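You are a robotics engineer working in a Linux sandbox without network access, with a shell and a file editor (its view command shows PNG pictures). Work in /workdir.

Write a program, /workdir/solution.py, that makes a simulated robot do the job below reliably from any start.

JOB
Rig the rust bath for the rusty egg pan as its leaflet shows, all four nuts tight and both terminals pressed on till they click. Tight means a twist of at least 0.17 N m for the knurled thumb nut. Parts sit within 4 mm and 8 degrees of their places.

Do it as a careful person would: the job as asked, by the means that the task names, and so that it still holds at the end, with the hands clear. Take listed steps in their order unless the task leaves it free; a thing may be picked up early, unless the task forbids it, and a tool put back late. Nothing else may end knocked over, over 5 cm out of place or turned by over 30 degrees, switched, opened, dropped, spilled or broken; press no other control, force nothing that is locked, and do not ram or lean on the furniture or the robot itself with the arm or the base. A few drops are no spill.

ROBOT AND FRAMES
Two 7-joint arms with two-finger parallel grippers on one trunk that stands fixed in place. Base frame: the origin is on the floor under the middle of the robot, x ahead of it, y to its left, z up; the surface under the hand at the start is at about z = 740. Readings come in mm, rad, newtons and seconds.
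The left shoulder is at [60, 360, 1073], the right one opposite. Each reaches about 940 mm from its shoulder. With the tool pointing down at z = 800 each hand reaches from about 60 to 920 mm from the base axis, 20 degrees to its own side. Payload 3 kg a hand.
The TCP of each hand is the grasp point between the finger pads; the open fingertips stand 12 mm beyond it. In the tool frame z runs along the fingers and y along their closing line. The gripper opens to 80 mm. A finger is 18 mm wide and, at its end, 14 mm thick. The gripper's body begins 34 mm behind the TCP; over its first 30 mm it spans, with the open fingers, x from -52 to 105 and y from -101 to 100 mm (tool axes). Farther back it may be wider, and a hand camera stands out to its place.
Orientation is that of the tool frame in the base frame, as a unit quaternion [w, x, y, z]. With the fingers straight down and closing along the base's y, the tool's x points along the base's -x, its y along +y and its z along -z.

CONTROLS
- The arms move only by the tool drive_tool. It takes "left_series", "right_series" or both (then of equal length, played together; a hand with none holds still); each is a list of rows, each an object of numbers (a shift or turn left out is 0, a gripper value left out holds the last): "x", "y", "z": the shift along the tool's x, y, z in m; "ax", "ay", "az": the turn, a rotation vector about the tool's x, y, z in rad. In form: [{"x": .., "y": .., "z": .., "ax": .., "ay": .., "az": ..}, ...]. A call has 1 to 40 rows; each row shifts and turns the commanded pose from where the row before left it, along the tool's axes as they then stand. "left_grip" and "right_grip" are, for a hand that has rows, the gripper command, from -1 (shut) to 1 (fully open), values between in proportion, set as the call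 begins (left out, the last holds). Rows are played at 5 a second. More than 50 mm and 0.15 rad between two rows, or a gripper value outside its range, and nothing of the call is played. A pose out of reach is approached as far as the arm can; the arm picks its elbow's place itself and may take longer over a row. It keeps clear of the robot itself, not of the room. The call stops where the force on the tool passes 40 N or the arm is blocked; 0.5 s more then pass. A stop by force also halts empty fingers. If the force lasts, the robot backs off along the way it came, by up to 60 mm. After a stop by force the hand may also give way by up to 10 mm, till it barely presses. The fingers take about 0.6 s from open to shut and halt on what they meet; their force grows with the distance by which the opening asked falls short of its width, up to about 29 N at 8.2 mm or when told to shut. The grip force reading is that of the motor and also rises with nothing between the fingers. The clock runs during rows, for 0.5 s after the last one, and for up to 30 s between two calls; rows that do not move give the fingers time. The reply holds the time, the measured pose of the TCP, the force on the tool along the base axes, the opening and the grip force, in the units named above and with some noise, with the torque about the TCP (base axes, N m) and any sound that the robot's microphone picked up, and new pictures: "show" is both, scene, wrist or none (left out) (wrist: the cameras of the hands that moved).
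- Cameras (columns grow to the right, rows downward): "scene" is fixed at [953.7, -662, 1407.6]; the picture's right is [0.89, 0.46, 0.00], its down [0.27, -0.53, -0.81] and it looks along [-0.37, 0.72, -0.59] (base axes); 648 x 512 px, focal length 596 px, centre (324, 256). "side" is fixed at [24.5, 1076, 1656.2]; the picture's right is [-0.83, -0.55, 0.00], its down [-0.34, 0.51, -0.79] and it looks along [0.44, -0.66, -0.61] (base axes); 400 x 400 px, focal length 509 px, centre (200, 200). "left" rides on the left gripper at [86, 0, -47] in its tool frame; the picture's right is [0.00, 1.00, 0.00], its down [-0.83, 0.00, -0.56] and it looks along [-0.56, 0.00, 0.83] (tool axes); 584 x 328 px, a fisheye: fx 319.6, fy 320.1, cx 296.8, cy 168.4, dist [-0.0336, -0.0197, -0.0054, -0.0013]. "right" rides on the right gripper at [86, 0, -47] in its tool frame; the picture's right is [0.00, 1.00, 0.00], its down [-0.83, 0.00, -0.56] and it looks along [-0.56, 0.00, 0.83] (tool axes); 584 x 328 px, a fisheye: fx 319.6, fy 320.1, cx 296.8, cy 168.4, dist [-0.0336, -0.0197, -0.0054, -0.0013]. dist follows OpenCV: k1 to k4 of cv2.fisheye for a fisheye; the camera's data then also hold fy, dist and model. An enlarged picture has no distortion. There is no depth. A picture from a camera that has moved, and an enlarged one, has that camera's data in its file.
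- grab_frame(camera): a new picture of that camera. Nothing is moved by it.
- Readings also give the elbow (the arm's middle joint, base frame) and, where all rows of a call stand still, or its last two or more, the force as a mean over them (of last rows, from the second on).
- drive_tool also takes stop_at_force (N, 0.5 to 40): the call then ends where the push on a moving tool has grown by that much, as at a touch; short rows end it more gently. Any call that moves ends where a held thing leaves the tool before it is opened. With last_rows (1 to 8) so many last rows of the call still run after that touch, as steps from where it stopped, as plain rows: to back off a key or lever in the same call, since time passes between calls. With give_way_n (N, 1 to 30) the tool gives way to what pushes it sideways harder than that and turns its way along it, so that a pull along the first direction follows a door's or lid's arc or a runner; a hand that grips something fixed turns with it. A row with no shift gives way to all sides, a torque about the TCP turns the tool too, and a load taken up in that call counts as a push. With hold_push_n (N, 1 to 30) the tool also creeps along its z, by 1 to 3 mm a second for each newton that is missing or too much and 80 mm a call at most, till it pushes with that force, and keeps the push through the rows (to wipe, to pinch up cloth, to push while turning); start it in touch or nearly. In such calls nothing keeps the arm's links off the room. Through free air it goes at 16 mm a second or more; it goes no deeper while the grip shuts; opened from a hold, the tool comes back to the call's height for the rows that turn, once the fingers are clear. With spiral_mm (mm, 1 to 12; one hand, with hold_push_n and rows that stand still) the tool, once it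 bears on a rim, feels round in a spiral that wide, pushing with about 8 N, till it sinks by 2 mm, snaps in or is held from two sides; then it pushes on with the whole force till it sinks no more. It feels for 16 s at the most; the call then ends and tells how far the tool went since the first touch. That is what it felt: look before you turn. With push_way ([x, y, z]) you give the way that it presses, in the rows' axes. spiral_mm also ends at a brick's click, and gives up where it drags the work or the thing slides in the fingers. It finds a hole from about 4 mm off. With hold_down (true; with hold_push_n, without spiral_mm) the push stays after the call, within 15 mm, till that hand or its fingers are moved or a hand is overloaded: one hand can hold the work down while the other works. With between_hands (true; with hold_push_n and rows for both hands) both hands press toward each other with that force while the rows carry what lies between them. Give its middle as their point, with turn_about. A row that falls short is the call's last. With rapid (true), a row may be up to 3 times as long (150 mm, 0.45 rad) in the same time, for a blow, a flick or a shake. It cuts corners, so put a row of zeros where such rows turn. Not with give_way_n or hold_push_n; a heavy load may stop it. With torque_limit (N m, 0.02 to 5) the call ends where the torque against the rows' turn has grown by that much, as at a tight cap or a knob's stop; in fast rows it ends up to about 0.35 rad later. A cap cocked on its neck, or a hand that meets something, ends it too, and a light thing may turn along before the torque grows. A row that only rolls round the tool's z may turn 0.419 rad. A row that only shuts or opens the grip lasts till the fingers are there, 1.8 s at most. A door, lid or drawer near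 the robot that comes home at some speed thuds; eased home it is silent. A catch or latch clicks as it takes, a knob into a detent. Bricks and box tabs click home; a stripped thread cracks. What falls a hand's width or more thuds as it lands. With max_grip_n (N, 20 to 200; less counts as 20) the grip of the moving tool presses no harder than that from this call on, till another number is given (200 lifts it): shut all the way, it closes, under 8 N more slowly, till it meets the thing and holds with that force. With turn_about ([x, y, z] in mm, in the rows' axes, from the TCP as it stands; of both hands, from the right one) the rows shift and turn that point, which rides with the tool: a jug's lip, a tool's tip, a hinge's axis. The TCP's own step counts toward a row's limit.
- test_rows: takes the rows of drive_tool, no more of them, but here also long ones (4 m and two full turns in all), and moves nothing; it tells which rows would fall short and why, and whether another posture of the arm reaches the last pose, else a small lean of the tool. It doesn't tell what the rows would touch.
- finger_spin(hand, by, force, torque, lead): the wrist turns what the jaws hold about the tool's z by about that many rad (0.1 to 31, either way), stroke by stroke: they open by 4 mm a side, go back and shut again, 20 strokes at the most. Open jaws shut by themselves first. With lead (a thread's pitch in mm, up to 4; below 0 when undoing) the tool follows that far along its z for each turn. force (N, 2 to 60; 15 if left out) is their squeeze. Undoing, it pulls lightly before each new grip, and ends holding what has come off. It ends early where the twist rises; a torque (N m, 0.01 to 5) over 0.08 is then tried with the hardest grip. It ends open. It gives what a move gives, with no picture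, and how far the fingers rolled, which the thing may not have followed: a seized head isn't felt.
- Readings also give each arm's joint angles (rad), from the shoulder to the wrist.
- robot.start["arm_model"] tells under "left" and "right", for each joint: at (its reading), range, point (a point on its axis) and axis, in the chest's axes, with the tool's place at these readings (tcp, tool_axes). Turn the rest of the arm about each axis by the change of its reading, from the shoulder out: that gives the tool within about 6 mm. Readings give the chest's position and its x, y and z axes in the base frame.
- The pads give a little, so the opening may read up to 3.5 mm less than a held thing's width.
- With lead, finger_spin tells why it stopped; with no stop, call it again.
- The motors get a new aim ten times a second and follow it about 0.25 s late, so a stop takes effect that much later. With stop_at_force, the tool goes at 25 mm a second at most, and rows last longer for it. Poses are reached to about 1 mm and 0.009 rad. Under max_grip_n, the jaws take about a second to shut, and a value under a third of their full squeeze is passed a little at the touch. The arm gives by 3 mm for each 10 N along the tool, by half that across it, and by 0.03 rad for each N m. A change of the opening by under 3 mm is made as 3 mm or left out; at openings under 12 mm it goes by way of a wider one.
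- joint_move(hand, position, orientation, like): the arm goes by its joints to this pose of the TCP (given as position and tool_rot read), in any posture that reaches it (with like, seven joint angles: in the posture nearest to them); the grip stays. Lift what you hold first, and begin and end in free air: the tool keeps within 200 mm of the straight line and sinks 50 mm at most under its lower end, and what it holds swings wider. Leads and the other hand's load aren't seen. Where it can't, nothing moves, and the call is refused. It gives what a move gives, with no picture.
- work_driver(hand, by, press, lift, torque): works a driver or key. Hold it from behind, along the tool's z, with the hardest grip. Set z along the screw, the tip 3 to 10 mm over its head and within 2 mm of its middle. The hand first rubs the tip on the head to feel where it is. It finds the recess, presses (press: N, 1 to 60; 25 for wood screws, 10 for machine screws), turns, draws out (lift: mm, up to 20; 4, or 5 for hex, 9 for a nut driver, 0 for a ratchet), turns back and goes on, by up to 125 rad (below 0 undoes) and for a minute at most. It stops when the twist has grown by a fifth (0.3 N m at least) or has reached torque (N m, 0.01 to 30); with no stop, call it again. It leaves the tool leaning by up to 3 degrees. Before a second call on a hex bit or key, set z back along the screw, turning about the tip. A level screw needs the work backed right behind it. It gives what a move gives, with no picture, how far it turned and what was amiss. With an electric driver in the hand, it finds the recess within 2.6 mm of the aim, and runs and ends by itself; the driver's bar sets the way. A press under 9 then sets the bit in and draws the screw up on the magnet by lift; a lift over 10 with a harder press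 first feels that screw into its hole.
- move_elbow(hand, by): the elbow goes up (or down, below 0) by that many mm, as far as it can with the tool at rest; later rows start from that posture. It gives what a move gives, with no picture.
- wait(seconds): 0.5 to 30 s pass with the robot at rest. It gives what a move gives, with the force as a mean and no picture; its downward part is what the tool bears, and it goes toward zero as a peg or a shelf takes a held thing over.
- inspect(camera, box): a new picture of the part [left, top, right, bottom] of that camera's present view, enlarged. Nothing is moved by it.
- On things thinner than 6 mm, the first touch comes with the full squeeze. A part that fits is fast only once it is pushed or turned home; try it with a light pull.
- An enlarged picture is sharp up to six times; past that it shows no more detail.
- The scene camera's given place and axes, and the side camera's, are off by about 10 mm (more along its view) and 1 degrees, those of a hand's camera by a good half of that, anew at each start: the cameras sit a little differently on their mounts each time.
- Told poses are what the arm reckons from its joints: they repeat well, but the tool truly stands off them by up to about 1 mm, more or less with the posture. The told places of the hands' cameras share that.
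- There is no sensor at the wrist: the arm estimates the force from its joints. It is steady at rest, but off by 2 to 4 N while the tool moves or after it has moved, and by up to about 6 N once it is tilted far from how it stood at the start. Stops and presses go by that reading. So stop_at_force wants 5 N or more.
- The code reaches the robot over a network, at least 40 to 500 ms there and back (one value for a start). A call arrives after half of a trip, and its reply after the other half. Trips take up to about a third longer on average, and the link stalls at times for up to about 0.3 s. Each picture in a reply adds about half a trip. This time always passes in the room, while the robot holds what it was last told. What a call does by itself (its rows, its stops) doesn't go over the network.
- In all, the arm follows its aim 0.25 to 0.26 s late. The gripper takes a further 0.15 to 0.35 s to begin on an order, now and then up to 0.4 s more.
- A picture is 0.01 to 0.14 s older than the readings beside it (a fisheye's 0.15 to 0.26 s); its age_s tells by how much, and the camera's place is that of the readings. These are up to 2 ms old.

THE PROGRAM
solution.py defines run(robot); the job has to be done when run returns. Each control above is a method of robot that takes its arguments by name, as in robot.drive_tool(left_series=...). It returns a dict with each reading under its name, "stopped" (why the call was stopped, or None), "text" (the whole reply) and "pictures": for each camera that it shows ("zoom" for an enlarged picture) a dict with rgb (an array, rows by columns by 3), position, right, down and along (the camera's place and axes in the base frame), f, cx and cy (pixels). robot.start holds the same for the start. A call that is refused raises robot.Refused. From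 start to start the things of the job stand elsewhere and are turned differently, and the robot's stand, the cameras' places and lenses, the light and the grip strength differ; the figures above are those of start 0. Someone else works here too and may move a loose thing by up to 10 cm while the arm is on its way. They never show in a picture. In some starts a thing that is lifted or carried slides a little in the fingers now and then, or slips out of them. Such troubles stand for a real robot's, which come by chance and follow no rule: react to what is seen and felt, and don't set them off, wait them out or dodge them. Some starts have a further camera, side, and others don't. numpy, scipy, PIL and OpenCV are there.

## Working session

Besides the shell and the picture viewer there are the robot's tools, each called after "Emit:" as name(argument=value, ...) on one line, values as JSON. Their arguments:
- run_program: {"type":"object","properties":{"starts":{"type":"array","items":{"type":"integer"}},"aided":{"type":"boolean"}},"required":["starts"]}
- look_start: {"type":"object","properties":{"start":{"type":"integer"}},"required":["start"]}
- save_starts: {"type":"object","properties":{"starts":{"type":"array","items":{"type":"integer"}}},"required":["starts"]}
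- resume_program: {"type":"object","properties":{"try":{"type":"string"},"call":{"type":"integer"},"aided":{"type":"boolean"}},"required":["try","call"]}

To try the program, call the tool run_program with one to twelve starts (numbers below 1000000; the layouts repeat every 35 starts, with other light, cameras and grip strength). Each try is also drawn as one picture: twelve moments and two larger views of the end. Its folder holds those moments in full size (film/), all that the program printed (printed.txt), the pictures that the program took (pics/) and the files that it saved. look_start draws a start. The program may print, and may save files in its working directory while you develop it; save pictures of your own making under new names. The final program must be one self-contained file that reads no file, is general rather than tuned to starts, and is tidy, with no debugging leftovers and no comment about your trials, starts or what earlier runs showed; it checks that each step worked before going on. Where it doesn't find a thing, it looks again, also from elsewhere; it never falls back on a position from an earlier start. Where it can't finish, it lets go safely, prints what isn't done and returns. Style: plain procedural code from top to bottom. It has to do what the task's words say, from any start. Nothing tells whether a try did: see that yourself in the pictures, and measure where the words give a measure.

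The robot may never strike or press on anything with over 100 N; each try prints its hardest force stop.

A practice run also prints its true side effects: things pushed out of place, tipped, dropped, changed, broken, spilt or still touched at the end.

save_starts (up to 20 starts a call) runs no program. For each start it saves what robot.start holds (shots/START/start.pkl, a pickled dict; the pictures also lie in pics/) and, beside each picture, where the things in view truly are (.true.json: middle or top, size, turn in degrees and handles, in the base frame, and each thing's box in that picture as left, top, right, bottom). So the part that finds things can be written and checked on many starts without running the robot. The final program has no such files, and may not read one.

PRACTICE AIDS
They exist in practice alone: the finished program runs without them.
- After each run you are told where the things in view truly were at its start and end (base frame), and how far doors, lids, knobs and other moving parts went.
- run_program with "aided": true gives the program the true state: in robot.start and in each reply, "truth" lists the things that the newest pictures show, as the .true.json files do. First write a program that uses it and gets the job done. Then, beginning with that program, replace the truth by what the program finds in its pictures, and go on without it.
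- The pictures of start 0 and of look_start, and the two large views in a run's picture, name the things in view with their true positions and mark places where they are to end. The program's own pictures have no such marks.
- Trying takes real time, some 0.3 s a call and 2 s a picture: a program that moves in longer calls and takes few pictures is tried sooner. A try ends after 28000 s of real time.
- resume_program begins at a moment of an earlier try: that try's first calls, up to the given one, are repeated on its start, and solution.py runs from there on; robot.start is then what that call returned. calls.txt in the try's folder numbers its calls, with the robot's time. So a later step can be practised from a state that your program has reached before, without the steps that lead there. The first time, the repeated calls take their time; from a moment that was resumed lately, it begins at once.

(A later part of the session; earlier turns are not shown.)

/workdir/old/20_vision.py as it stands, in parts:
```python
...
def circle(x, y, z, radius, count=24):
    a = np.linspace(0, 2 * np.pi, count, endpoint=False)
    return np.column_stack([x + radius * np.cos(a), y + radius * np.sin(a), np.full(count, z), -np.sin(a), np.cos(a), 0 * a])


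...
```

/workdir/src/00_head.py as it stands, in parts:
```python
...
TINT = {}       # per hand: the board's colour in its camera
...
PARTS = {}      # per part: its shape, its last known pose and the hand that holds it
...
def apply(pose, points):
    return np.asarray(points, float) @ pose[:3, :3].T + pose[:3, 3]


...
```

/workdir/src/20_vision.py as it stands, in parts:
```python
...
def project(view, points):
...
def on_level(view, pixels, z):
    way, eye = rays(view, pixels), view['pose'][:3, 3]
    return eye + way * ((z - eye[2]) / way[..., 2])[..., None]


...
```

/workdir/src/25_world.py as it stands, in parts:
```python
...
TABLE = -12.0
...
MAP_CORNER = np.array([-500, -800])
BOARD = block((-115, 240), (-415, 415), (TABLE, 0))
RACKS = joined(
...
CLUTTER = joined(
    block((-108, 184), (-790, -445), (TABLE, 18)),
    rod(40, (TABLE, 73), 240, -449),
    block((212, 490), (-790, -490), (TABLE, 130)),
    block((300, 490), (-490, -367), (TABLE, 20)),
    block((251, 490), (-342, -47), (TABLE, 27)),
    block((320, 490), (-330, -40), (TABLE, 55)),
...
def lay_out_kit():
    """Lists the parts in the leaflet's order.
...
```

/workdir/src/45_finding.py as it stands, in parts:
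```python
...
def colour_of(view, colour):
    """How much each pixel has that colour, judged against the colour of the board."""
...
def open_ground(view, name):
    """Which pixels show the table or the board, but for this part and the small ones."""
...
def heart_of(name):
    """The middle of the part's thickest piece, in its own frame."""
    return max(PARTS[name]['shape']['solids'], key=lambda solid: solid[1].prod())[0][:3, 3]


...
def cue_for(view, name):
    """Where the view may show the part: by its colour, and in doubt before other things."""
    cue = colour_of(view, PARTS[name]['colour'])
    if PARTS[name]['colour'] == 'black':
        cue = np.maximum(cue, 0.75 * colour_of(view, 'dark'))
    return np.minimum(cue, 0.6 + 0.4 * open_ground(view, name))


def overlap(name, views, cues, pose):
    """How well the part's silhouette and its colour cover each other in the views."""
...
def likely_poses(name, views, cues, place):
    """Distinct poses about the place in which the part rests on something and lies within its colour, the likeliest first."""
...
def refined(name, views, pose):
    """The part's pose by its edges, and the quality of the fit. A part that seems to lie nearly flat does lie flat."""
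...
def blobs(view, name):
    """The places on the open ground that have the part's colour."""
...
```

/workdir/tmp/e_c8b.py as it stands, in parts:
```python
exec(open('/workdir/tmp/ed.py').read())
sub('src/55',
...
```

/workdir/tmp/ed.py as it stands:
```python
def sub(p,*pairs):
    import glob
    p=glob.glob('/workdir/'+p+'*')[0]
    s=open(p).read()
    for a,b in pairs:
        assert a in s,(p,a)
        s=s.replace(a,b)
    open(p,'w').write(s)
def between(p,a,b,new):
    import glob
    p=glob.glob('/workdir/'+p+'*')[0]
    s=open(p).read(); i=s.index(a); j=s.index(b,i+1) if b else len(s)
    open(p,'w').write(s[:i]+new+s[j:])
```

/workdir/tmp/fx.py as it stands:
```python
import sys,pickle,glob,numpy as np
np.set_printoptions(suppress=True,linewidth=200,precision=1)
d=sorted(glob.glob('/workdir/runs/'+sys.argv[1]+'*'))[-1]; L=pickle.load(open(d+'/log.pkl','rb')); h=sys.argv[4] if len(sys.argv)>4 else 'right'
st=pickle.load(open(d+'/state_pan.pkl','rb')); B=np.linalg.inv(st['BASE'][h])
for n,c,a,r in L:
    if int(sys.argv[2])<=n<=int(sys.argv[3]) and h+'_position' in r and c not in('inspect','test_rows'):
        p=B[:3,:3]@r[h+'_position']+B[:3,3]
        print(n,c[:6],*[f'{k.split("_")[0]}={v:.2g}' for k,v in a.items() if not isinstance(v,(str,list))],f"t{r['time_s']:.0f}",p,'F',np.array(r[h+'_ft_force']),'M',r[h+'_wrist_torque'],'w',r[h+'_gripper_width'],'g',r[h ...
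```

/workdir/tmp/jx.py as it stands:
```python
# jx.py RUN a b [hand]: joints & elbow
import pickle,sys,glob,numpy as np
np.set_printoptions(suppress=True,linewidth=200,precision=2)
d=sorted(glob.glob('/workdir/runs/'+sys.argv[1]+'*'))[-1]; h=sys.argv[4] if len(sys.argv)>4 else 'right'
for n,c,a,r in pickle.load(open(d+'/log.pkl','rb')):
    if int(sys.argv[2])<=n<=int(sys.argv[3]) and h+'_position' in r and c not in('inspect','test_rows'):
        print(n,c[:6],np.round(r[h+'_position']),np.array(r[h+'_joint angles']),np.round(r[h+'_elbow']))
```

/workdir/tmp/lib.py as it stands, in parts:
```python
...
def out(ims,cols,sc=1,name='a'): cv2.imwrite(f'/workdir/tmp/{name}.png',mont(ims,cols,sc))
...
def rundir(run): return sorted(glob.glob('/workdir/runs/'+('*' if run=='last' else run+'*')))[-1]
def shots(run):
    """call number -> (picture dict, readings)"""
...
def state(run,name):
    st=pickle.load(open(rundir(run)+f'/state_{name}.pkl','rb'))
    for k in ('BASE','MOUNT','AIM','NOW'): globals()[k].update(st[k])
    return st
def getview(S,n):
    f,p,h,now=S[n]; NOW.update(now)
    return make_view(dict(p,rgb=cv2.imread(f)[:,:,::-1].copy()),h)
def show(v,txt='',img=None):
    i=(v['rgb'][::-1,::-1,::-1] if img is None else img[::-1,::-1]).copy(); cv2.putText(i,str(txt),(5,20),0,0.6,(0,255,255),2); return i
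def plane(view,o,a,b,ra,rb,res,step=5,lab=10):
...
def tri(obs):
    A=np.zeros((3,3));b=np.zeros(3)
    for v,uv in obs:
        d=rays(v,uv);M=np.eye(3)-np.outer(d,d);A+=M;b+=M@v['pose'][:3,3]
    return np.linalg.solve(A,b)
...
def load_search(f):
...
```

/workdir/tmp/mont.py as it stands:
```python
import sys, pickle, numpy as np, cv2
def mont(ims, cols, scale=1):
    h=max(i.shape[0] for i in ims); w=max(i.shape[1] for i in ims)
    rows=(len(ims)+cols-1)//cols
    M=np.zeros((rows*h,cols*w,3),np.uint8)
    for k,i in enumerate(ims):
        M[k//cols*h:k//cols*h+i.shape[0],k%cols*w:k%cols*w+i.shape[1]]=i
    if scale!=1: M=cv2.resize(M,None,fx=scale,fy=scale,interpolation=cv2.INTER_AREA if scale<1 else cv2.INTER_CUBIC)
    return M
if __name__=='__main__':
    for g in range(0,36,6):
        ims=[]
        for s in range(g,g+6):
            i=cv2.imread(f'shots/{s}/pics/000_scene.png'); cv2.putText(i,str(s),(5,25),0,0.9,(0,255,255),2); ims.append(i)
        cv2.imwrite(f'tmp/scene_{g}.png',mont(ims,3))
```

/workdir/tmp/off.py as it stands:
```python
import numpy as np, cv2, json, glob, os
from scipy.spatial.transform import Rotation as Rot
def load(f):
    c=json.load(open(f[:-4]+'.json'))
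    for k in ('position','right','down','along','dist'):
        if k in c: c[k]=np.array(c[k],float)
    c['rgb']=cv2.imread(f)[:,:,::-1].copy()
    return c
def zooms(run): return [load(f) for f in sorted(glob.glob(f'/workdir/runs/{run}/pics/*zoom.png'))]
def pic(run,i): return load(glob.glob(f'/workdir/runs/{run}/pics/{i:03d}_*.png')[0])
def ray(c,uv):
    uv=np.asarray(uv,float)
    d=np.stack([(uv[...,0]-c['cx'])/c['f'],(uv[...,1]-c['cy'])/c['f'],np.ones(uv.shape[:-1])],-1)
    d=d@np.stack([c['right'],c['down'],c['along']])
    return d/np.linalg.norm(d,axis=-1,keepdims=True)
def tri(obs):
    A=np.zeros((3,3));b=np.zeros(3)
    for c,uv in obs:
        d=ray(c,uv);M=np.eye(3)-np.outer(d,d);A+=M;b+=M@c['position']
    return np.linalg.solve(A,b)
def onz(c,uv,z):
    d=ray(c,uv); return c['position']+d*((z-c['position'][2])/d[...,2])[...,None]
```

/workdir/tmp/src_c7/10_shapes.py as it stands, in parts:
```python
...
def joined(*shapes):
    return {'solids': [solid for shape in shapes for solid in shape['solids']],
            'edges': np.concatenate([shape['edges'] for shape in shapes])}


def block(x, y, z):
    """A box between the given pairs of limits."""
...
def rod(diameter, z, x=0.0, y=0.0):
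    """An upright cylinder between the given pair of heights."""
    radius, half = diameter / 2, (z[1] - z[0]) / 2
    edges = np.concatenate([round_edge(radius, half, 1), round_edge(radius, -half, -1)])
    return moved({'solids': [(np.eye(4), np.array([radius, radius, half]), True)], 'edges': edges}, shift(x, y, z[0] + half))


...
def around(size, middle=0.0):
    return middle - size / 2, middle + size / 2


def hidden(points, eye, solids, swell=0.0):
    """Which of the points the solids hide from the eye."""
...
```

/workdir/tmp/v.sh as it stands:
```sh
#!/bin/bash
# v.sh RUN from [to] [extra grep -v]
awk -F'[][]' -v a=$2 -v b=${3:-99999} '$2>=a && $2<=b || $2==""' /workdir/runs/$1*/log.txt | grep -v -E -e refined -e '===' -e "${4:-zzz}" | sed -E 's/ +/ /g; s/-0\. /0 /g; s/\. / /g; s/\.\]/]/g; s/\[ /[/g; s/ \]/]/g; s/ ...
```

```bash
cd /workdir && grep -l "forearm leant" runs/02*/log.txt; W=150 tmp/v.sh 026_start55 560 800 'gauge|refit|fasten|let go|finger_spin|touch|grasp' | head -60
```

```text
runs/023_start0/log.txt
runs/026_start47/log.txt
runs/026_start57/log.txt
[566] --- advance nut 4 t 1340.8
[575] search: nut 4 cover=0.89 q=0.90 heart=[-114.1 -113.7 10.2] axis=[0 0 1] from=[-115 -115 9]
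[577] PLAN nut 4 right size 25.6 [140 -335 72] pick [-119 -112.9 18.9] [12.3 149.6 -3.3] lean 30 30 2.1s
[592] --- advance nut 4 t 1390.5
[601] PLAN nut 4 right size 25.5 seat pick [140 -336.3 88.2] [-61.3 169.2 0] lean 0 0 0.4s
[619] --- advance black cap t 1588.3
[627] search: black cap cover=0.54 q=0.38 heart=[-6.9 -435.7 2.2] axis=[0.41 0.01 -0.91] from=[3 -432 14]
[636] search: black cap cover=0.56 q=0.59 heart=[-7.8 -433.6 0.6] axis=[-0.09 1 0] from=[-7 -436 2]
[638] PLAN black cap right size 26.2 [140 -335 72] pick [-8.3 -428.3 3.9] [116.5 127.2 -10.5] lean 10 80 0.7s
[642] TROUBLE the right hand was stopped on its way
[644] --- advance black cap t 1635.6
[653] search: black cap cover=0.53 q=0.33 heart=[-9.4 -435.1 2.5] axis=[-0.37 0.01 -0.93] from=[-8 -434 1]
[679] sightings black cap [0 -435 9]
[679] sightings red cap [228 -152 12]
[687] search: black cap cover=0.57 q=0.37 heart=[-8.6 -433.4 -1.2] axis=[0 0 -1] from=[0 -435 9]
[713] sightings black cap [-2 -435 9] [-147 179 1]
[713] sightings red cap [227 -152 13]
[721] search: black cap cover=0.44 q=0.33 heart=[-9.3 -432.9 0.6] axis=[0.91 -0.41 0] from=[-2 -435 9]
[734] search: black cap cover=0.34 q=0.19 heart=[-149.3 185.5 -5.6] axis=[0 -1 -0] from=[-147 179 1]
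[742] search: black cap cover=0.05 q=0.22 heart=[126.5 -325.3 84.2] axis=[-0.6 0.36 -0.72] from=[140 -335 83]
[742] TROUBLE the black cap was not found
[744] --- advance black cap t 1806.8
[770] sightings black cap [-2 -436 12]
[770] sightings red cap [227 -152 13]
[777] search: black cap cover=0.41 q=0.53 heart=[-5.7 -431 -3.5] axis=[0.01 -1 0.09] from=[-2 -436 12]
[786] search: black cap cover=0.50 q=0.38 heart=[-6.8 -436.8 3.7] axis=[-0.36 -0.15 0.92] from=[-6 -431 -4]
```

```bash
cd /workdir && cat tmp/sh.py; python3 tmp/fx.py 026_start55 638 644; python3 tmp/sh.py 026_start55:627 026_start55:636 026_start55:687
```

```text
# sh.py RUN:call ... : show the close-ups of the searches
exec(open('/workdir/tmp/lib.py').read())
ims=[]
for a in sys.argv[1:]:
    r,n=a.split(':'); d,vs=load_search(rundir(r)+f'/search_{int(n):04d}.pkl')
    for v in vs: ims.append(show(v,a,draw(among(v,d['name']),PARTS[d['name']]['shape'],d['result'])))
out(ims,4 if len(ims)>6 else 3 if len(ims)==6 else 2,0.62)
639 drive_ right=-0.12 t1629 [  -7.9 -428.5  127.1] F [ 0.1  1.8 -1.5] M [-0.3, 0.26, 0.15] w 34.9 g 0.0  
640 drive_ t1631 [  -8.2 -428.3   38.9] F [-1.6  1.  -0.1] M [-0.2, -0.03, 0.03] w 34.9 g 0.0  
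642 drive_ stop=10 t1633 [  -9.1 -428.6   14.2] F [ 0.2  1.3 -0.2] M [-0.39, 0.18, 0.04] w 34.9 g 0.1 stopped in row 7 (right hand): the force on the to 
643 drive_ right=0.022 t1634 [  -8.9 -428.6   14.2] F [-0.3  1.5  0.6] M [-0.39, 0.16, -0.05] w 40.7 g 0.0  
644 drive_ t1636 [  -8.9 -428.9   53.9] F [ 0.5  1.4 -1.9] M [-0.35, 0.13, -0.17] w 40.8 g 0.1  
```

View /workdir/tmp/a.png

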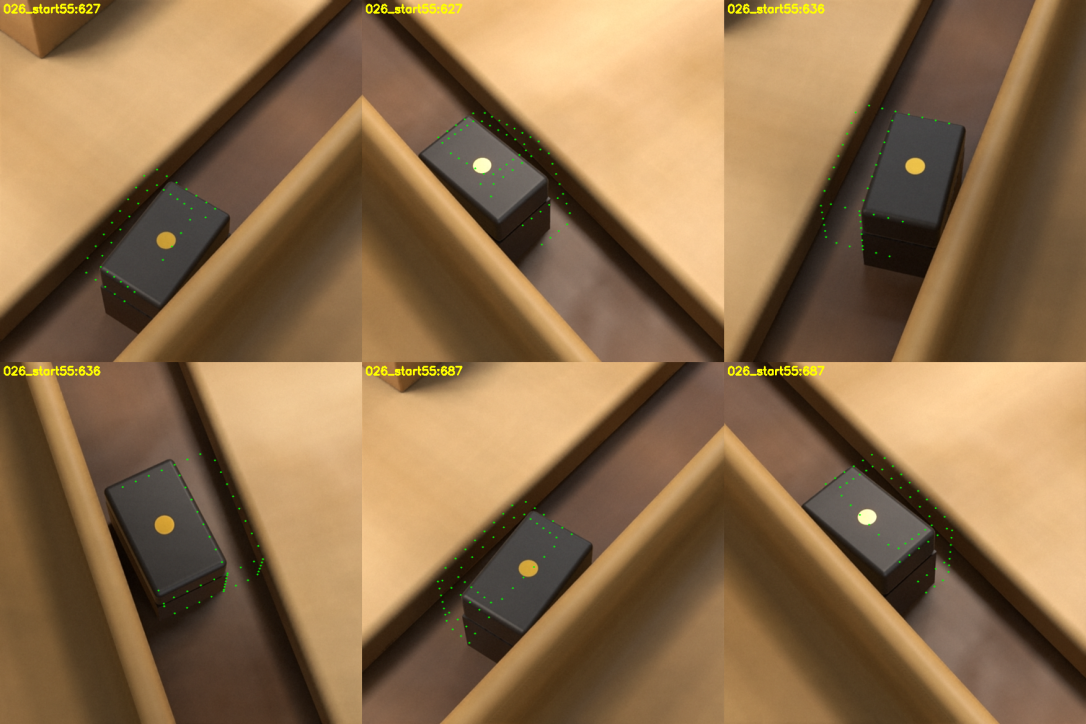

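```bash
cd /workdir; cat > tmp/t55.py <<'EOF'
exec(open('/workdir/tmp/lib.py').read())
d,vs=load_search(rundir('026_start55')+'/search_0636.pkl'); d2,vs2=load_search(rundir('026_start55')+'/search_0627.pkl')
obs=[]
for v in vs+vs2:
    c=colour_of(v,'yellow'); m=(v['rgb'][...,0].astype(int)>170)&(cv2.blur((v['rgb'].mean(2)<90).astype(np.float32),(91,91))>.45)
    ys,xs=np.nonzero(m); print(len(xs),xs.mean(),ys.mean(),np.round(v['pose'][:3,3])); obs.append((v,(np.median(xs),np.median(ys))))
print(tri(obs))
ims=[plane(v,(0,0,z),(1,0,0),(0,1,0),(-45,35),(-475,-400),.22) for z in (10.6,18) for v in (vs[0],vs[1],vs2[0])]
out(ims,3,1)
EOF
python3 tmp/t55.py
```

```text
4664 163.4163807890223 386.6367924528302 [ -96. -470.  151.]
7291 424.85228363736115 347.8396653408312 [  41. -452.  172.]
8740 253.14279176201373 165.24508009153317 [ -68. -495.  163.]
2607 371.83621020329883 219.96777905638666 [  77. -492.  163.]
[  -1.43 -451.48   19.55]
```

View /workdir/tmp/a.png

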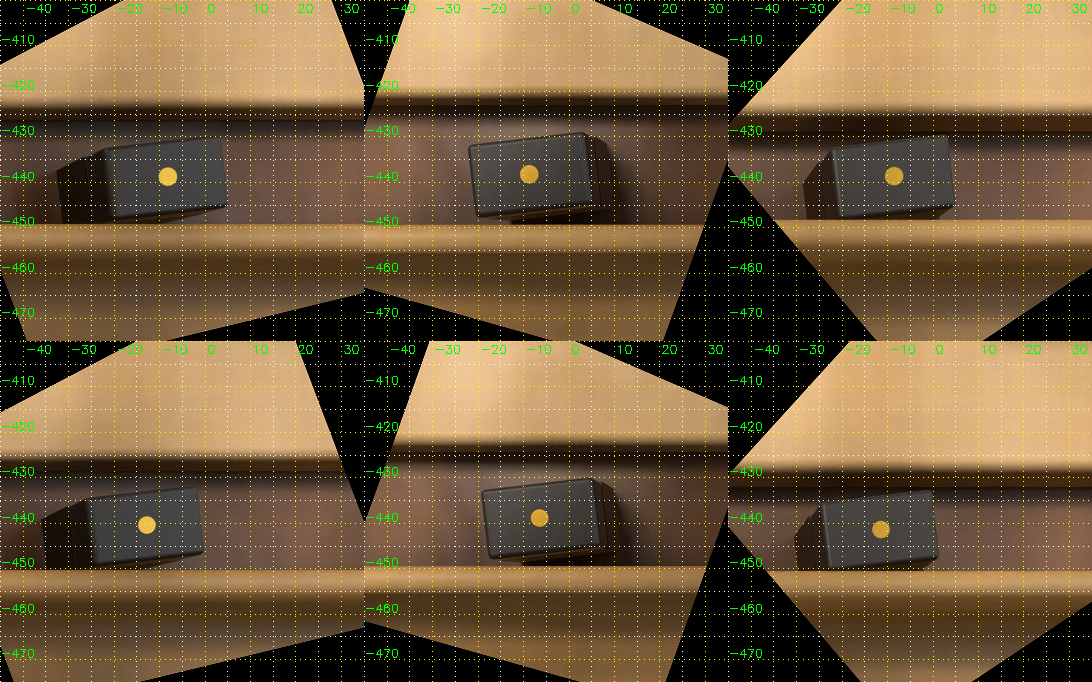

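```bash
cd /workdir && cat > tmp/t55b.py <<'EOF'
exec(open('/workdir/tmp/lib.py').read())
ims=[]
for run in sys.argv[1:]:
    st=state(run,'bridge'); lay_out_kit(); TINT.update(st['TINT']); S=shots(run); best=[]
    for n in S:
        if S[n][2]!='right' or not st['N']<n<st['N']+60: continue
        v=getview(S,n)
        if v['f']>700 or v['pose'][2,3]<200: continue
        c=on_level(v,(v['cx'],v['cy']),0)
        if c[1]<-250: best.append(v)
    best=sorted(best[:2],key=lambda v:v['pose'][0,3])
    for v in best: print(run,np.round(v['pose'][:3,3]))
    a=plane(best[0],(0,0,18),(1,0,0),(0,1,0),(-150,60),(-500,-400),.42,10,50); b=plane(best[1],(0,0,18),(1,0,0),(0,1,0),(60,300),(-500,-400),.42,10,50)
    i=np.hstack([a,b]); cv2.putText(i,run,(400,30),0,.6,(255,255,255),2); ims.append(i)
out(ims,1,1)
EOF
python3 tmp/t55b.py 026_start47 026_start48 026_start53 026_start54 026_start55
```

```text
026_start47 [ -88. -306.  384.]
026_start47 [ 163. -307.  384.]
026_start48 [ -89. -300.  384.]
026_start48 [ 161. -301.  382.]
026_start53 [ -89. -305.  382.]
026_start53 [ 160. -305.  382.]
026_start54 [ -90. -301.  375.]
026_start54 [ 160. -301.  375.]
026_start55 [ -89. -300.  366.]
026_start55 [ 161. -300.  367.]
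```

View /workdir/tmp/a.png

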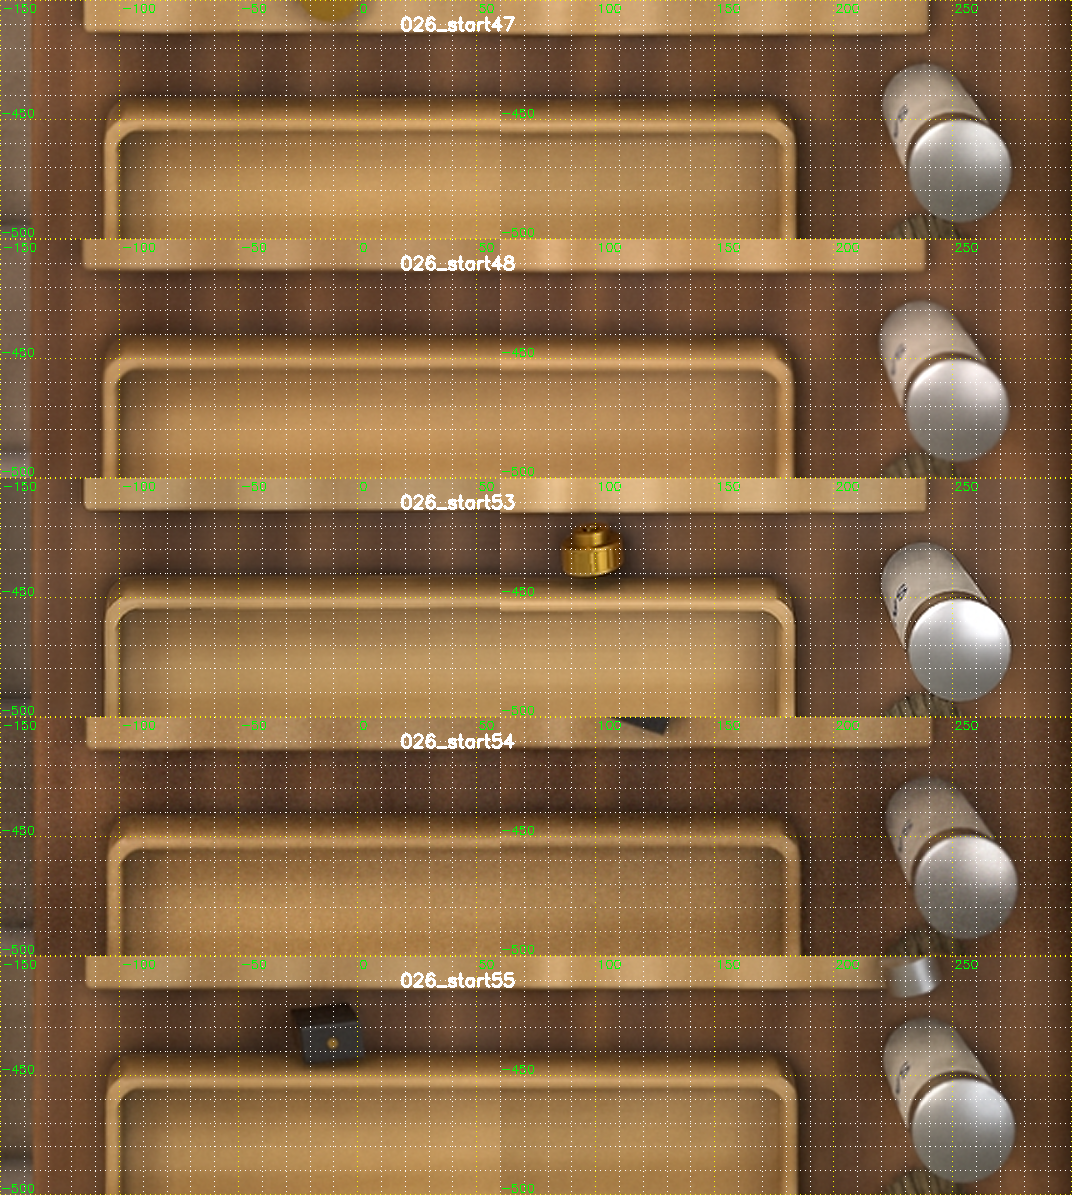

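```bash
cd /workdir && cat > tmp/t55c.py <<'EOF'
exec(open('/workdir/tmp/lib.py').read())
run=sys.argv[1]
st=state(run,'bridge'); lay_out_kit(); TINT.update(st['TINT']); S=shots(run); ims=[]
B=joined(block((-116.5,243),(-420,420),(TABLE,0)),CLUTTER)
for n in S:
    if not st['N']<n<st['N']+32: continue
    v=getview(S,n)
    if v['f']>700 or v['pose'][2,3]<200: continue
    c=on_level(v,(v['cx'],v['cy']),0)
    if c[0]<100 and c[1]<200: continue
    img=v['rgb'][:,:,::-1].copy()
    for at,half,rd in B['solids']:
        if rd: continue
        for k in range(3):
          for i in (1,-1):
            for j in (1,-1):
                e=np.zeros((40,3)); e[:,k]=np.linspace(-1,1,40); e[:,k-1]=i; e[:,k-2]=j; P=apply(at,e*half)
                P=P[~hidden(P,v['pose'][:3,3],B['solids'],-0.2)]
                for u in project(v,P):
                    if abs(u).max()<2000: cv2.circle(img,(int(u[0]),int(u[1])),1,(0,255,0),-1)
    ims.append(show(v,f'{n} {np.round(v["pose"][:3,3])}',img))
out(ims,3,.85)
EOF
python3 tmp/t55c.py 026_start55
```

```text
(no output)
```

View /workdir/tmp/a.png

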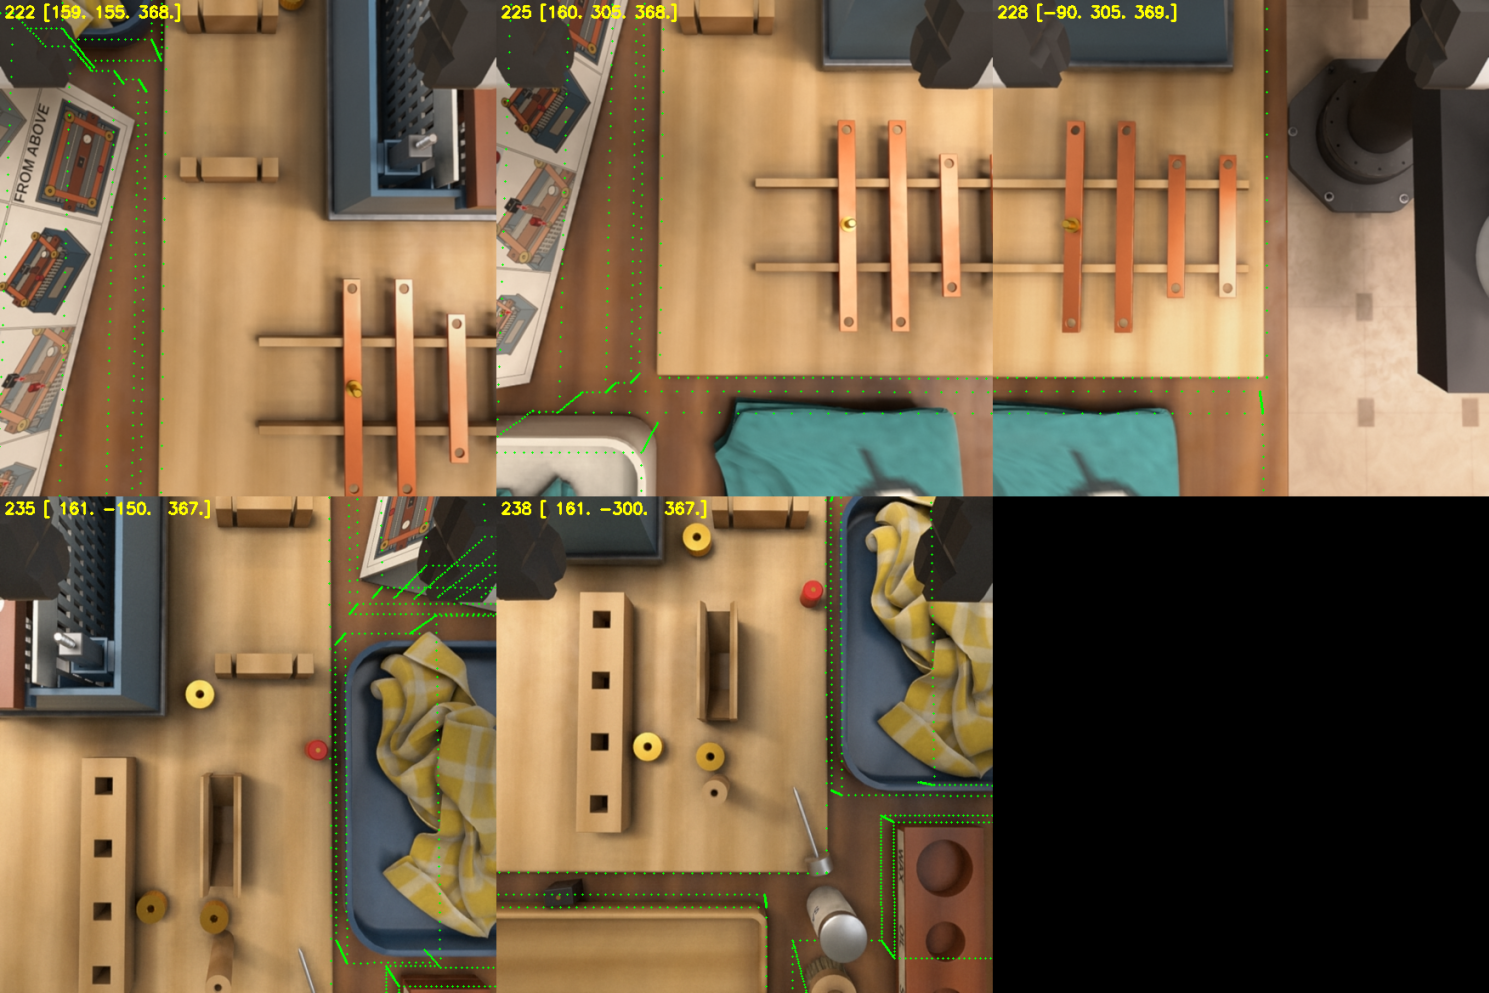

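```bash
cd /workdir && W=150 tmp/v.sh 026_start57 200 520 'gauge|refit|fasten|let go|finger_spin|touch|grasp' | grep -i "therm" | head -24; W=150 tmp/v.sh 026_start50 220 410 | grep sightings | grep therm; W=200 tmp/v.sh 026_start57 872 892; python3 tmp/jx.py 026_start57 876 890
```

```text
[235] --- advance thermometer t 347.8
[262] sightings thermometer [80 -183 10] [-79 363 13] [-22 363 13] [-36 371 53] [-18 363 69] [121 345 74] [-14 -229 9] [18 381 72] [-30 183 12] [-33 3
[269] search: thermometer cover=0.30 q=0.30 heart=[77.5 -185.3 12.1] axis=[-0.69 0.24 -0.68] from=[80 -183 10]
[277] search: thermometer cover=0.02 q=0.10 heart=[-81.4 354.6 11.8] axis=[1 -0.02 0] from=[-79 363 13]
[284] search: thermometer cover=0.00 q=0.13 heart=[-22.9 362.6 6.8] axis=[0 0 -1] from=[-22 363 13]
[291] search: thermometer cover=0.07 q=0.02 heart=[-33 365.2 11.3] axis=[0.75 -0.66 0] from=[-36 371 53]
[298] search: thermometer cover=0.22 q=0.07 heart=[-35.1 375.4 8.9] axis=[0.05 -0.43 -0.9] from=[-18 363 69]
[325] sightings thermometer [-98 361 53] [27 386 18] [176 368 23] [77 -181 6] [118 365 43] [-1 385 58] [-18 -225 8] [5 366 68] [-99 380 69] [120 350 6
[333] search: thermometer cover=0.13 q=0.04 heart=[-91.8 371.3 13.3] axis=[0.22 -0.66 -0.72] from=[-98 361 53]
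[340] search: thermometer cover=0.00 q=0.15 heart=[23.7 386.7 13.6] axis=[-0.32 0.95 0] from=[27 386 18]
[347] search: thermometer cover=0.03 q=0.07 heart=[171.7 372.6 14.3] axis=[0.44 -0.81 -0.38] from=[176 368 23]
[356] search: thermometer cover=0.02 q=0.28 heart=[71.9 -179.1 7.5] axis=[0 0 -1] from=[77 -181 6]
[364] search: thermometer cover=0.08 q=0.03 heart=[115.9 373.2 14.8] axis=[0.73 -0.56 -0.4] from=[118 365 43]
[372] search: thermometer cover=0.04 q=0.18 heart=[153.3 -348.1 15.1] axis=[-0.93 -0.37 0] from=[141 -335 78]
[372] TROUBLE the thermometer was not found
[374] --- advance thermometer t 634.6
[401] sightings thermometer [78 -183 9] [114 350 28] [174 332 53] [88 379 64] [-95 184 75] [174 317 74] [-49 378 30] [121 373 71] [15 380 76] [-15 -22
[409] search: thermometer cover=0.00 q=0.24 heart=[79.1 -182.8 6.4] axis=[0 0 -1] from=[78 -183 9]
[417] search: thermometer cover=0.02 q=0.14 heart=[114.6 347.5 12.8] axis=[0.59 -0.37 -0.71] from=[114 350 28]
[424] search: thermometer cover=0.06 q=0.00 heart=[160.7 342.9 12.8] axis=[0.65 -0.76 0] from=[174 332 53]
[431] search: thermometer cover=0.03 q=0.07 heart=[88.7 393.3 13.6] axis=[-0.11 -0.65 -0.75] from=[88 379 64]
[438] search: thermometer cover=0.04 q=0.11 heart=[-93.1 168.4 14.5] axis=[-0.03 0.92 -0.39] from=[-95 184 75]
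[465] sightings thermometer [80 -182 9] [-100 355 53] [75 386 19] [-33 -213 54] [-44 -205 30] [25 392 6] [-85 370 33] [-2 378 69] [-99 380 69] [-18 37
[474] search: thermometer cover=0.00 q=0.32 heart=[79.6 -181.7 6.7] axis=[0 0 -1] from=[80 -182 9]
[248] sightings thermometer [-28 -266 7] [-15 -384 10] [-81 367 6] [218 -405 11] [-31 367 12] [-93 172 74] [-53 176 74] [-40 370 74] [-79 385 13] [-17
[323] sightings thermometer [-15 -384 9] [-26 -266 9] [-80 368 6] [-82 357 75] [-47 368 53] [-39 369 74] [-4 356 52] [-80 369 57] [197 -346 9] [-93 17
[386] sightings thermometer [-28 -266 7] [-16 -385 9] [197 -345 9] [-135 149 6] [-82 384 66] [-40 381 74] [-82 371 6] [-125 172 10] [-62 -198 11] [-22
[873] grasp: black cap q=0.94 [-88.1 -399.6 8.4] [-0.1 -90 0.3] d=[-0.2 -0.5 0] [0 0 0.1]
[877] regauge: black cap q=1.00 [-87.5 -400.3 52.7] [-0.2 -89.5 0.4] d=[-0.4 -0.1 0.4] [0 0.4 0]
[881] regauge: black cap q=0.97 [140.9 -335.4 80.1] [0 -0.1 69.8] d=[0 0 0] [0 0.1 0]
[883] > the right forearm leant on something, up to 10 N
[884] > the right forearm leant on something, up to 45 N | stopped in row 5 (right hand): the arm was blocked (forearm on something outside); the commanded pose is now the measured one
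[884] let go black cap [146 -336.8 78.5] [0.1 -1 69.5] lean 59 w 26.0 F [-2.7, 3.0, 0.5]
[885] > the right forearm leant on something, up to 5 N
[886] > the right forearm leant on something, up to 5 N
[886] --- advance black cap t 2143.9
876 drive_ [ 405. -245.  814.] [-1.07 -0.87  1.98  2.75  2.33  0.41 -1.16] [   2.  -93. 1252.]
878 drive_ [ 653. -172.  890.] [-2.07 -1.28  2.12  1.13  0.15  1.77 -1.03] [ 272. -116. 1123.]
879 move_e [ 654. -172.  891.] [-2.35 -1.04  2.69  1.12 -0.32  1.8  -0.78] [ 304. -165. 1169.]
880 drive_ [ 654. -172.  850.] [-2.3  -1.14  2.59  1.1  -0.21  1.75 -0.8 ] [ 304. -154. 1140.]
882 drive_ [ 653. -172.  849.] [-2.28 -1.15  2.55  1.11 -0.18  1.74 -0.81] [ 301. -149. 1140.]
883 drive_ [ 654. -172.  848.] [-2.28 -1.15  2.55  1.11 -0.18  1.74 -0.81] [ 301. -149. 1139.]
884 drive_ [ 659. -173.  848.] [-2.21 -1.22  2.4   1.08 -0.04  1.73 -0.87] [ 295. -139. 1125.]
885 drive_ [ 659. -173.  848.] [-2.21 -1.22  2.4   1.08 -0.04  1.74 -0.87] [ 295. -139. 1124.]
886 drive_ [ 658. -172.  908.] [-2.17 -1.14  2.34  1.12 -0.06  1.78 -0.93] [ 285. -137. 1154.]
888 drive_ [ 652. -203.  952.] [-2.23 -0.42  2.44  1.94  0.34  0.9  -1.35] [ 216. -246. 1336.]
```

```bash
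cd /workdir && cat > tmp/t57.py <<'EOF'
exec(open('/workdir/tmp/lib.py').read())
def survey_views(run,a,b,stage='bridge'):
    st=state(run,stage); lay_out_kit(); TINT.update(st['TINT']); S=shots(run)
    for n,p in st['PARTS'].items(): PARTS[n].update(pose=p['pose'],done=p['done'])
    vs=[(n,getview(S,n)) for n in S if a<n<=b]
    return [(n,v) for n,v in vs if v['f']<700 and v['pose'][2,3]>300]
if __name__=='__main__':
    ims=[]
    for run,a,b,ks in (('026_start57',236,262,(3,4,7)),('026_start50',222,248,(3,6,7))):
        vs=survey_views(run,a,b); print([n for n,v in vs])
        for k in ks:
            n,v=vs[k]; c=(colour_of(v,'grey')*open_ground(v,'thermometer')*255).astype(np.uint8)
            ims.append(show(v,n)); ims.append(show(v,n,cv2.cvtColor(c,cv2.COLOR_GRAY2BGR)))
    out(ims,4,.6)
EOF
python3 tmp/t57.py
```

```text
[239, 242, 245, 248, 252, 256, 259, 262]
[226, 229, 232, 235, 239, 242, 245, 248]
```

View /workdir/tmp/a.png

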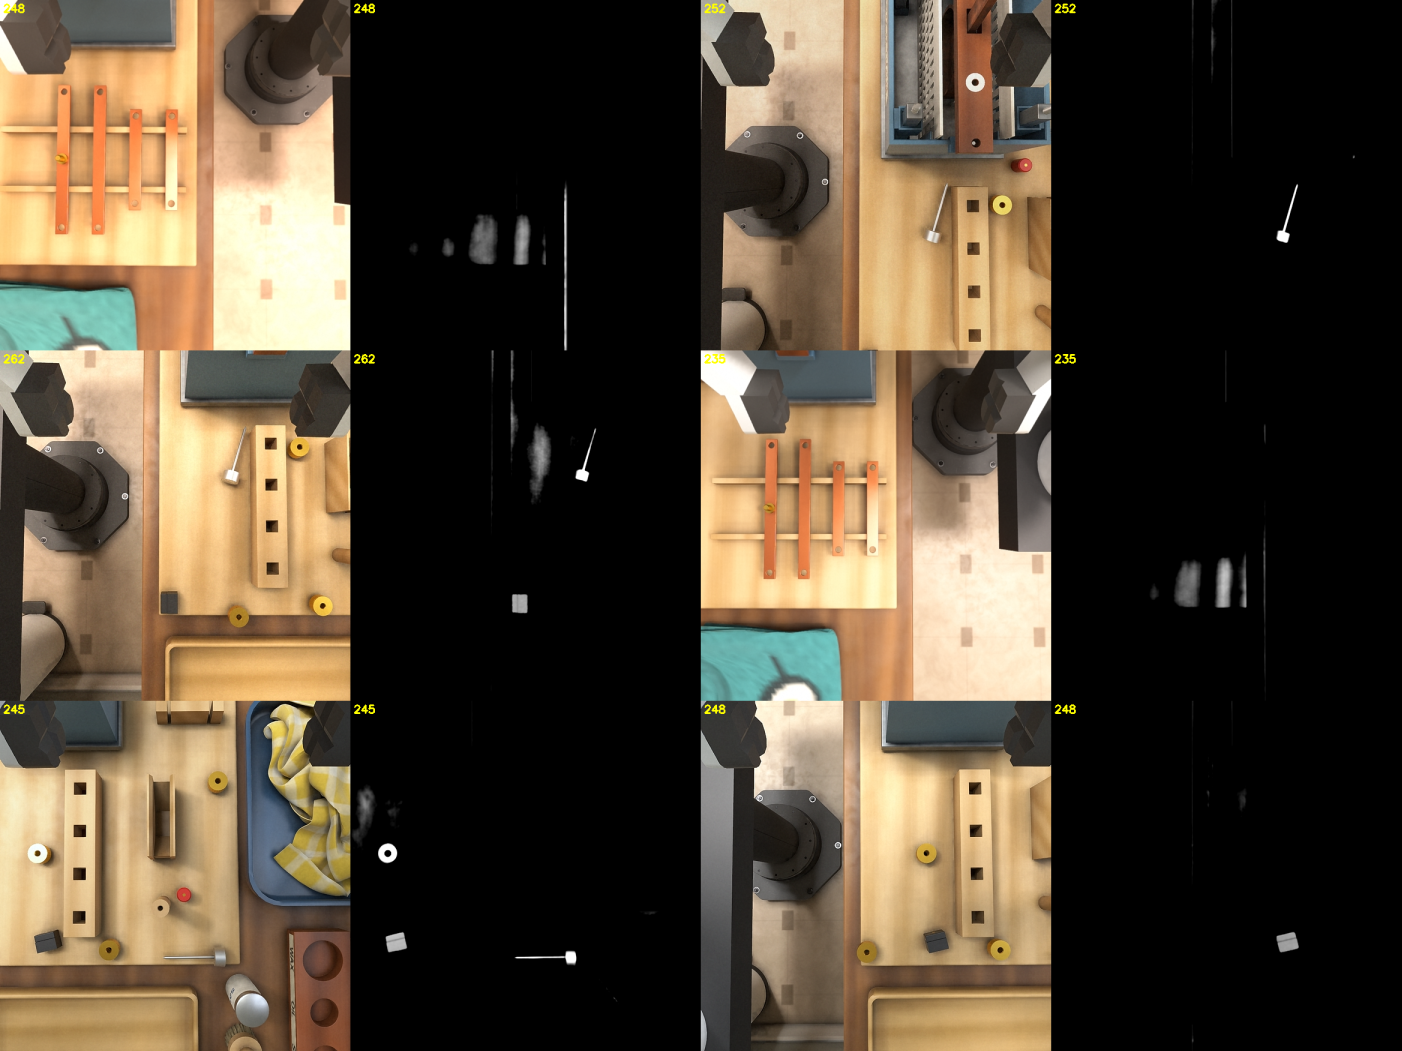

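```bash
cd /workdir && python3 - <<'EOF'
exec(open('/workdir/tmp/ed.py').read())
sub('src/25',("BOARD = block((-115, 240), (-415, 415), (TABLE, 0))","BOARD = block((-116.5, 243), around(840), (TABLE, 0))"),
("block((-108, 184), (-790, -445), (TABLE, 18)),","block((-108, 184), (-790, -450), (TABLE, 17)),"),
("rod(40, (TABLE, 73), 240, -449)","rod(40, (TABLE, 63), 243, -454)"),
("block((251, 490), (-342, -47), (TABLE, 27))","block((254, 490), (-340, -50), (TABLE, 27))"))
EOF
cat > tmp/t57b.py <<'EOF'
__name__='x'
exec(open('/workdir/tmp/t57.py').read())
import re
for d in sorted(glob.glob('/workdir/runs/02[56]_*'))[int(sys.argv[1])::2]:
    run=os.path.basename(d); L=open(d+'/log.txt').read()
    m=re.search(r'\[(\d+)\] sightings thermometer',L)
    if not m: continue
    b=int(m[1]); vs=[v for n,v in survey_views(run,b-34,b)]
    tr=[np.array(t[2].split(),float) for t in re.findall(r'search: thermometer cover=(\S+) q=(\S+) heart=\[([^\]]*)\]',L) if float(t[0])>.3 and float(t[1])>.45]
    name='thermometer'; rows=[]; t=time.time()
    for view in vs:
        for place in blobs(view,name):
            cues=[cue_for(view,name)]; ps_=likely_poses(name,[view],cues,place); pose=ps_[0]; c=overlap(name,[view],cues,pose)
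            p2,q=refined(name,[view],pose); c2=overlap(name,[view],cues,p2)
            rows.append((norm(apply(pose,heart_of(name))-tr[0])<20 if tr else False,c,q,c2,np.round(place[:2])))
    T=[r for r in rows if r[0]]; F=sorted([r for r in rows if not r[0]],key=lambda r:-r[1]-1.5*r[2])
    f=lambda r:f'{r[1]:.2f}/{r[2]:.2f}'
    print(run,'T',*map(f,T),'| F',*[f(r)+str(r[4].astype(int).tolist()) for r in F[:3]],f'{time.time()-t:.0f}s',flush=True)
EOF
(python3 tmp/t57b.py 0 > tmp/o0.txt 2>&1 & python3 tmp/t57b.py 1 > tmp/o1.txt 2>&1; wait); cat tmp/o0.txt tmp/o1.txt | sort
```

```text
                                  ~~~~~~~~~~~~^^^^^^^^^^^^
    b=int(m[1]); vs=[v for n,v in survey_views(run,b-34,b)]
  File "/workdir/tmp/t57b.py", line 8, in <module>
  File "<string>", line 28, in state
  File "<string>", line 3, in survey_views
025_start35 T 0.58/0.58 0.49/0.45 | F 0.78/0.40[78, -200] 0.53/0.28[88, -412] 0.53/0.23[83, -409] 7s
025_start36 T 0.45/0.38 0.59/0.67 | F 0.64/0.42[118, -44] 0.77/0.27[89, -205] 0.65/0.15[-18, -244] 7s
025_start37 T 0.52/0.33 0.52/0.53 | F 0.48/0.56[-86, -286] 0.74/0.29[-90, -282] 0.66/0.18[-84, -283] 7s
025_start38 T 0.63/0.44 0.53/0.39 | F 0.51/0.26[-114, -311] 0.60/0.11[-115, -307] 5s
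025_start41 T 0.87/0.53 0.85/0.51 | F 0.81/0.36[94, -160] 0.80/0.36[-110, -209] 0.44/0.51[100, -165] 9s
025_start43 T 0.69/0.52 0.62/0.43 0.74/0.27 0.66/0.70 | F 0.63/0.52[-74, -236] 0.50/0.18[198, -407] 6s
025_start45 T 0.61/0.00 0.46/0.35 0.55/0.65 | F 0.70/0.25[77, -204] 0.56/0.24[196, -204] 0.53/0.20[196, -207] 6s
026_start48 T 0.42/0.39 0.38/0.41 0.59/0.68 0.61/0.73 | F 0.70/0.26[178, -160] 0.50/0.22[96, -159] 0.55/0.11[177, -161] 9s
026_start50 T 0.47/0.51 | F 0.60/0.39[-16, -385] 0.63/0.20[-30, -259] 0.52/0.15[-11, -387] 16s
026_start52 T 0.48/0.42 0.48/0.63 0.51/0.38 0.52/0.41 | F 0.59/0.45[99, -396] 0.68/0.38[105, -388] 0.68/0.31[-28, -214] 11s
026_start54 T 0.61/0.55 0.63/0.54 0.62/0.57 0.46/0.33 | F 0.52/0.48[123, -397] 0.36/0.24[119, -395] 6s
026_start56 T 0.57/0.57 0.48/0.60 | F 0.47/0.22[-62, -407] 0.64/0.07[-82, 371] 0.69/0.03[-73, 389] 15s
026_start58 T 0.73/0.57 0.54/0.52 | F 0.75/0.37[-21, -206] 0.75/0.29[-21, -203] 0.65/0.16[-17, -204] 6s
FileNotFoundError: [Errno 2] No such file or directory: '/workdir/runs/025_start39/state_bridge.pkl'
Traceback (most recent call last):
```

```bash
cd /workdir && sed -i 's/    if not m: continue/    if not m or not os.path.exists(d+"\/state_bridge.pkl") or run<"025_start39": continue/' tmp/t57b.py; python3 tmp/t57b.py 0 > tmp/o0.txt 2>&1 &  cd /workdir; python3 tmp/t57b.py 1 > tmp/o1.txt 2>&1; wait; cat tmp/o0.txt tmp/o1.txt | sort | grep -v -E "start(41|43|45|48|50|52|54|56|58)"
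```

```text
025_start42 T 0.57/0.20 0.42/0.35 0.74/0.69 | F 0.55/0.21[197, -366] 0.48/0.22[197, -368] 0.30/0.20[-66, -423] 7s
025_start44 T | F 0.64/0.51[196, -117] 0.79/0.41[-43, -169] 0.71/0.42[-58, -246] 9s
025_start46 T 0.59/0.44 0.53/0.45 0.63/0.68 0.57/0.63 | F 0.78/0.37[78, -213] 0.54/0.28[312, -28] 0.46/0.24[-86, -383] 8s
026_start47 T 0.57/0.65 0.58/0.36 | F 0.68/0.19[-34, -336] 0.55/0.28[-29, -337] 0.53/0.09[-29, -335] 6s
026_start49 T 0.57/0.48 0.60/0.41 | F 0.81/0.41[-67, -199] 0.81/0.40[-89, -200] 0.70/0.21[202, -158] 7s
026_start51 T 0.42/0.49 0.64/0.00 0.70/0.70 0.64/0.74 | F 0.81/0.37[-40, -193] 0.76/0.28[-40, -195] 0.71/0.21[-36, -193] 7s
026_start53 T 0.66/0.00 0.62/0.46 | F 0.78/0.40[-61, -161] 0.79/0.32[-56, -157] 0.70/0.31[79, -232] 6s
026_start55 T 0.60/0.31 | F 0.28/0.25[-120, -117] 4s
026_start57 T 0.57/0.55 0.41/0.43 0.51/0.60 0.49/0.41 | F 0.79/0.48[82, -177] 0.49/0.26[-100, -400] 0.70/0.09[-81, 356] 26s
```

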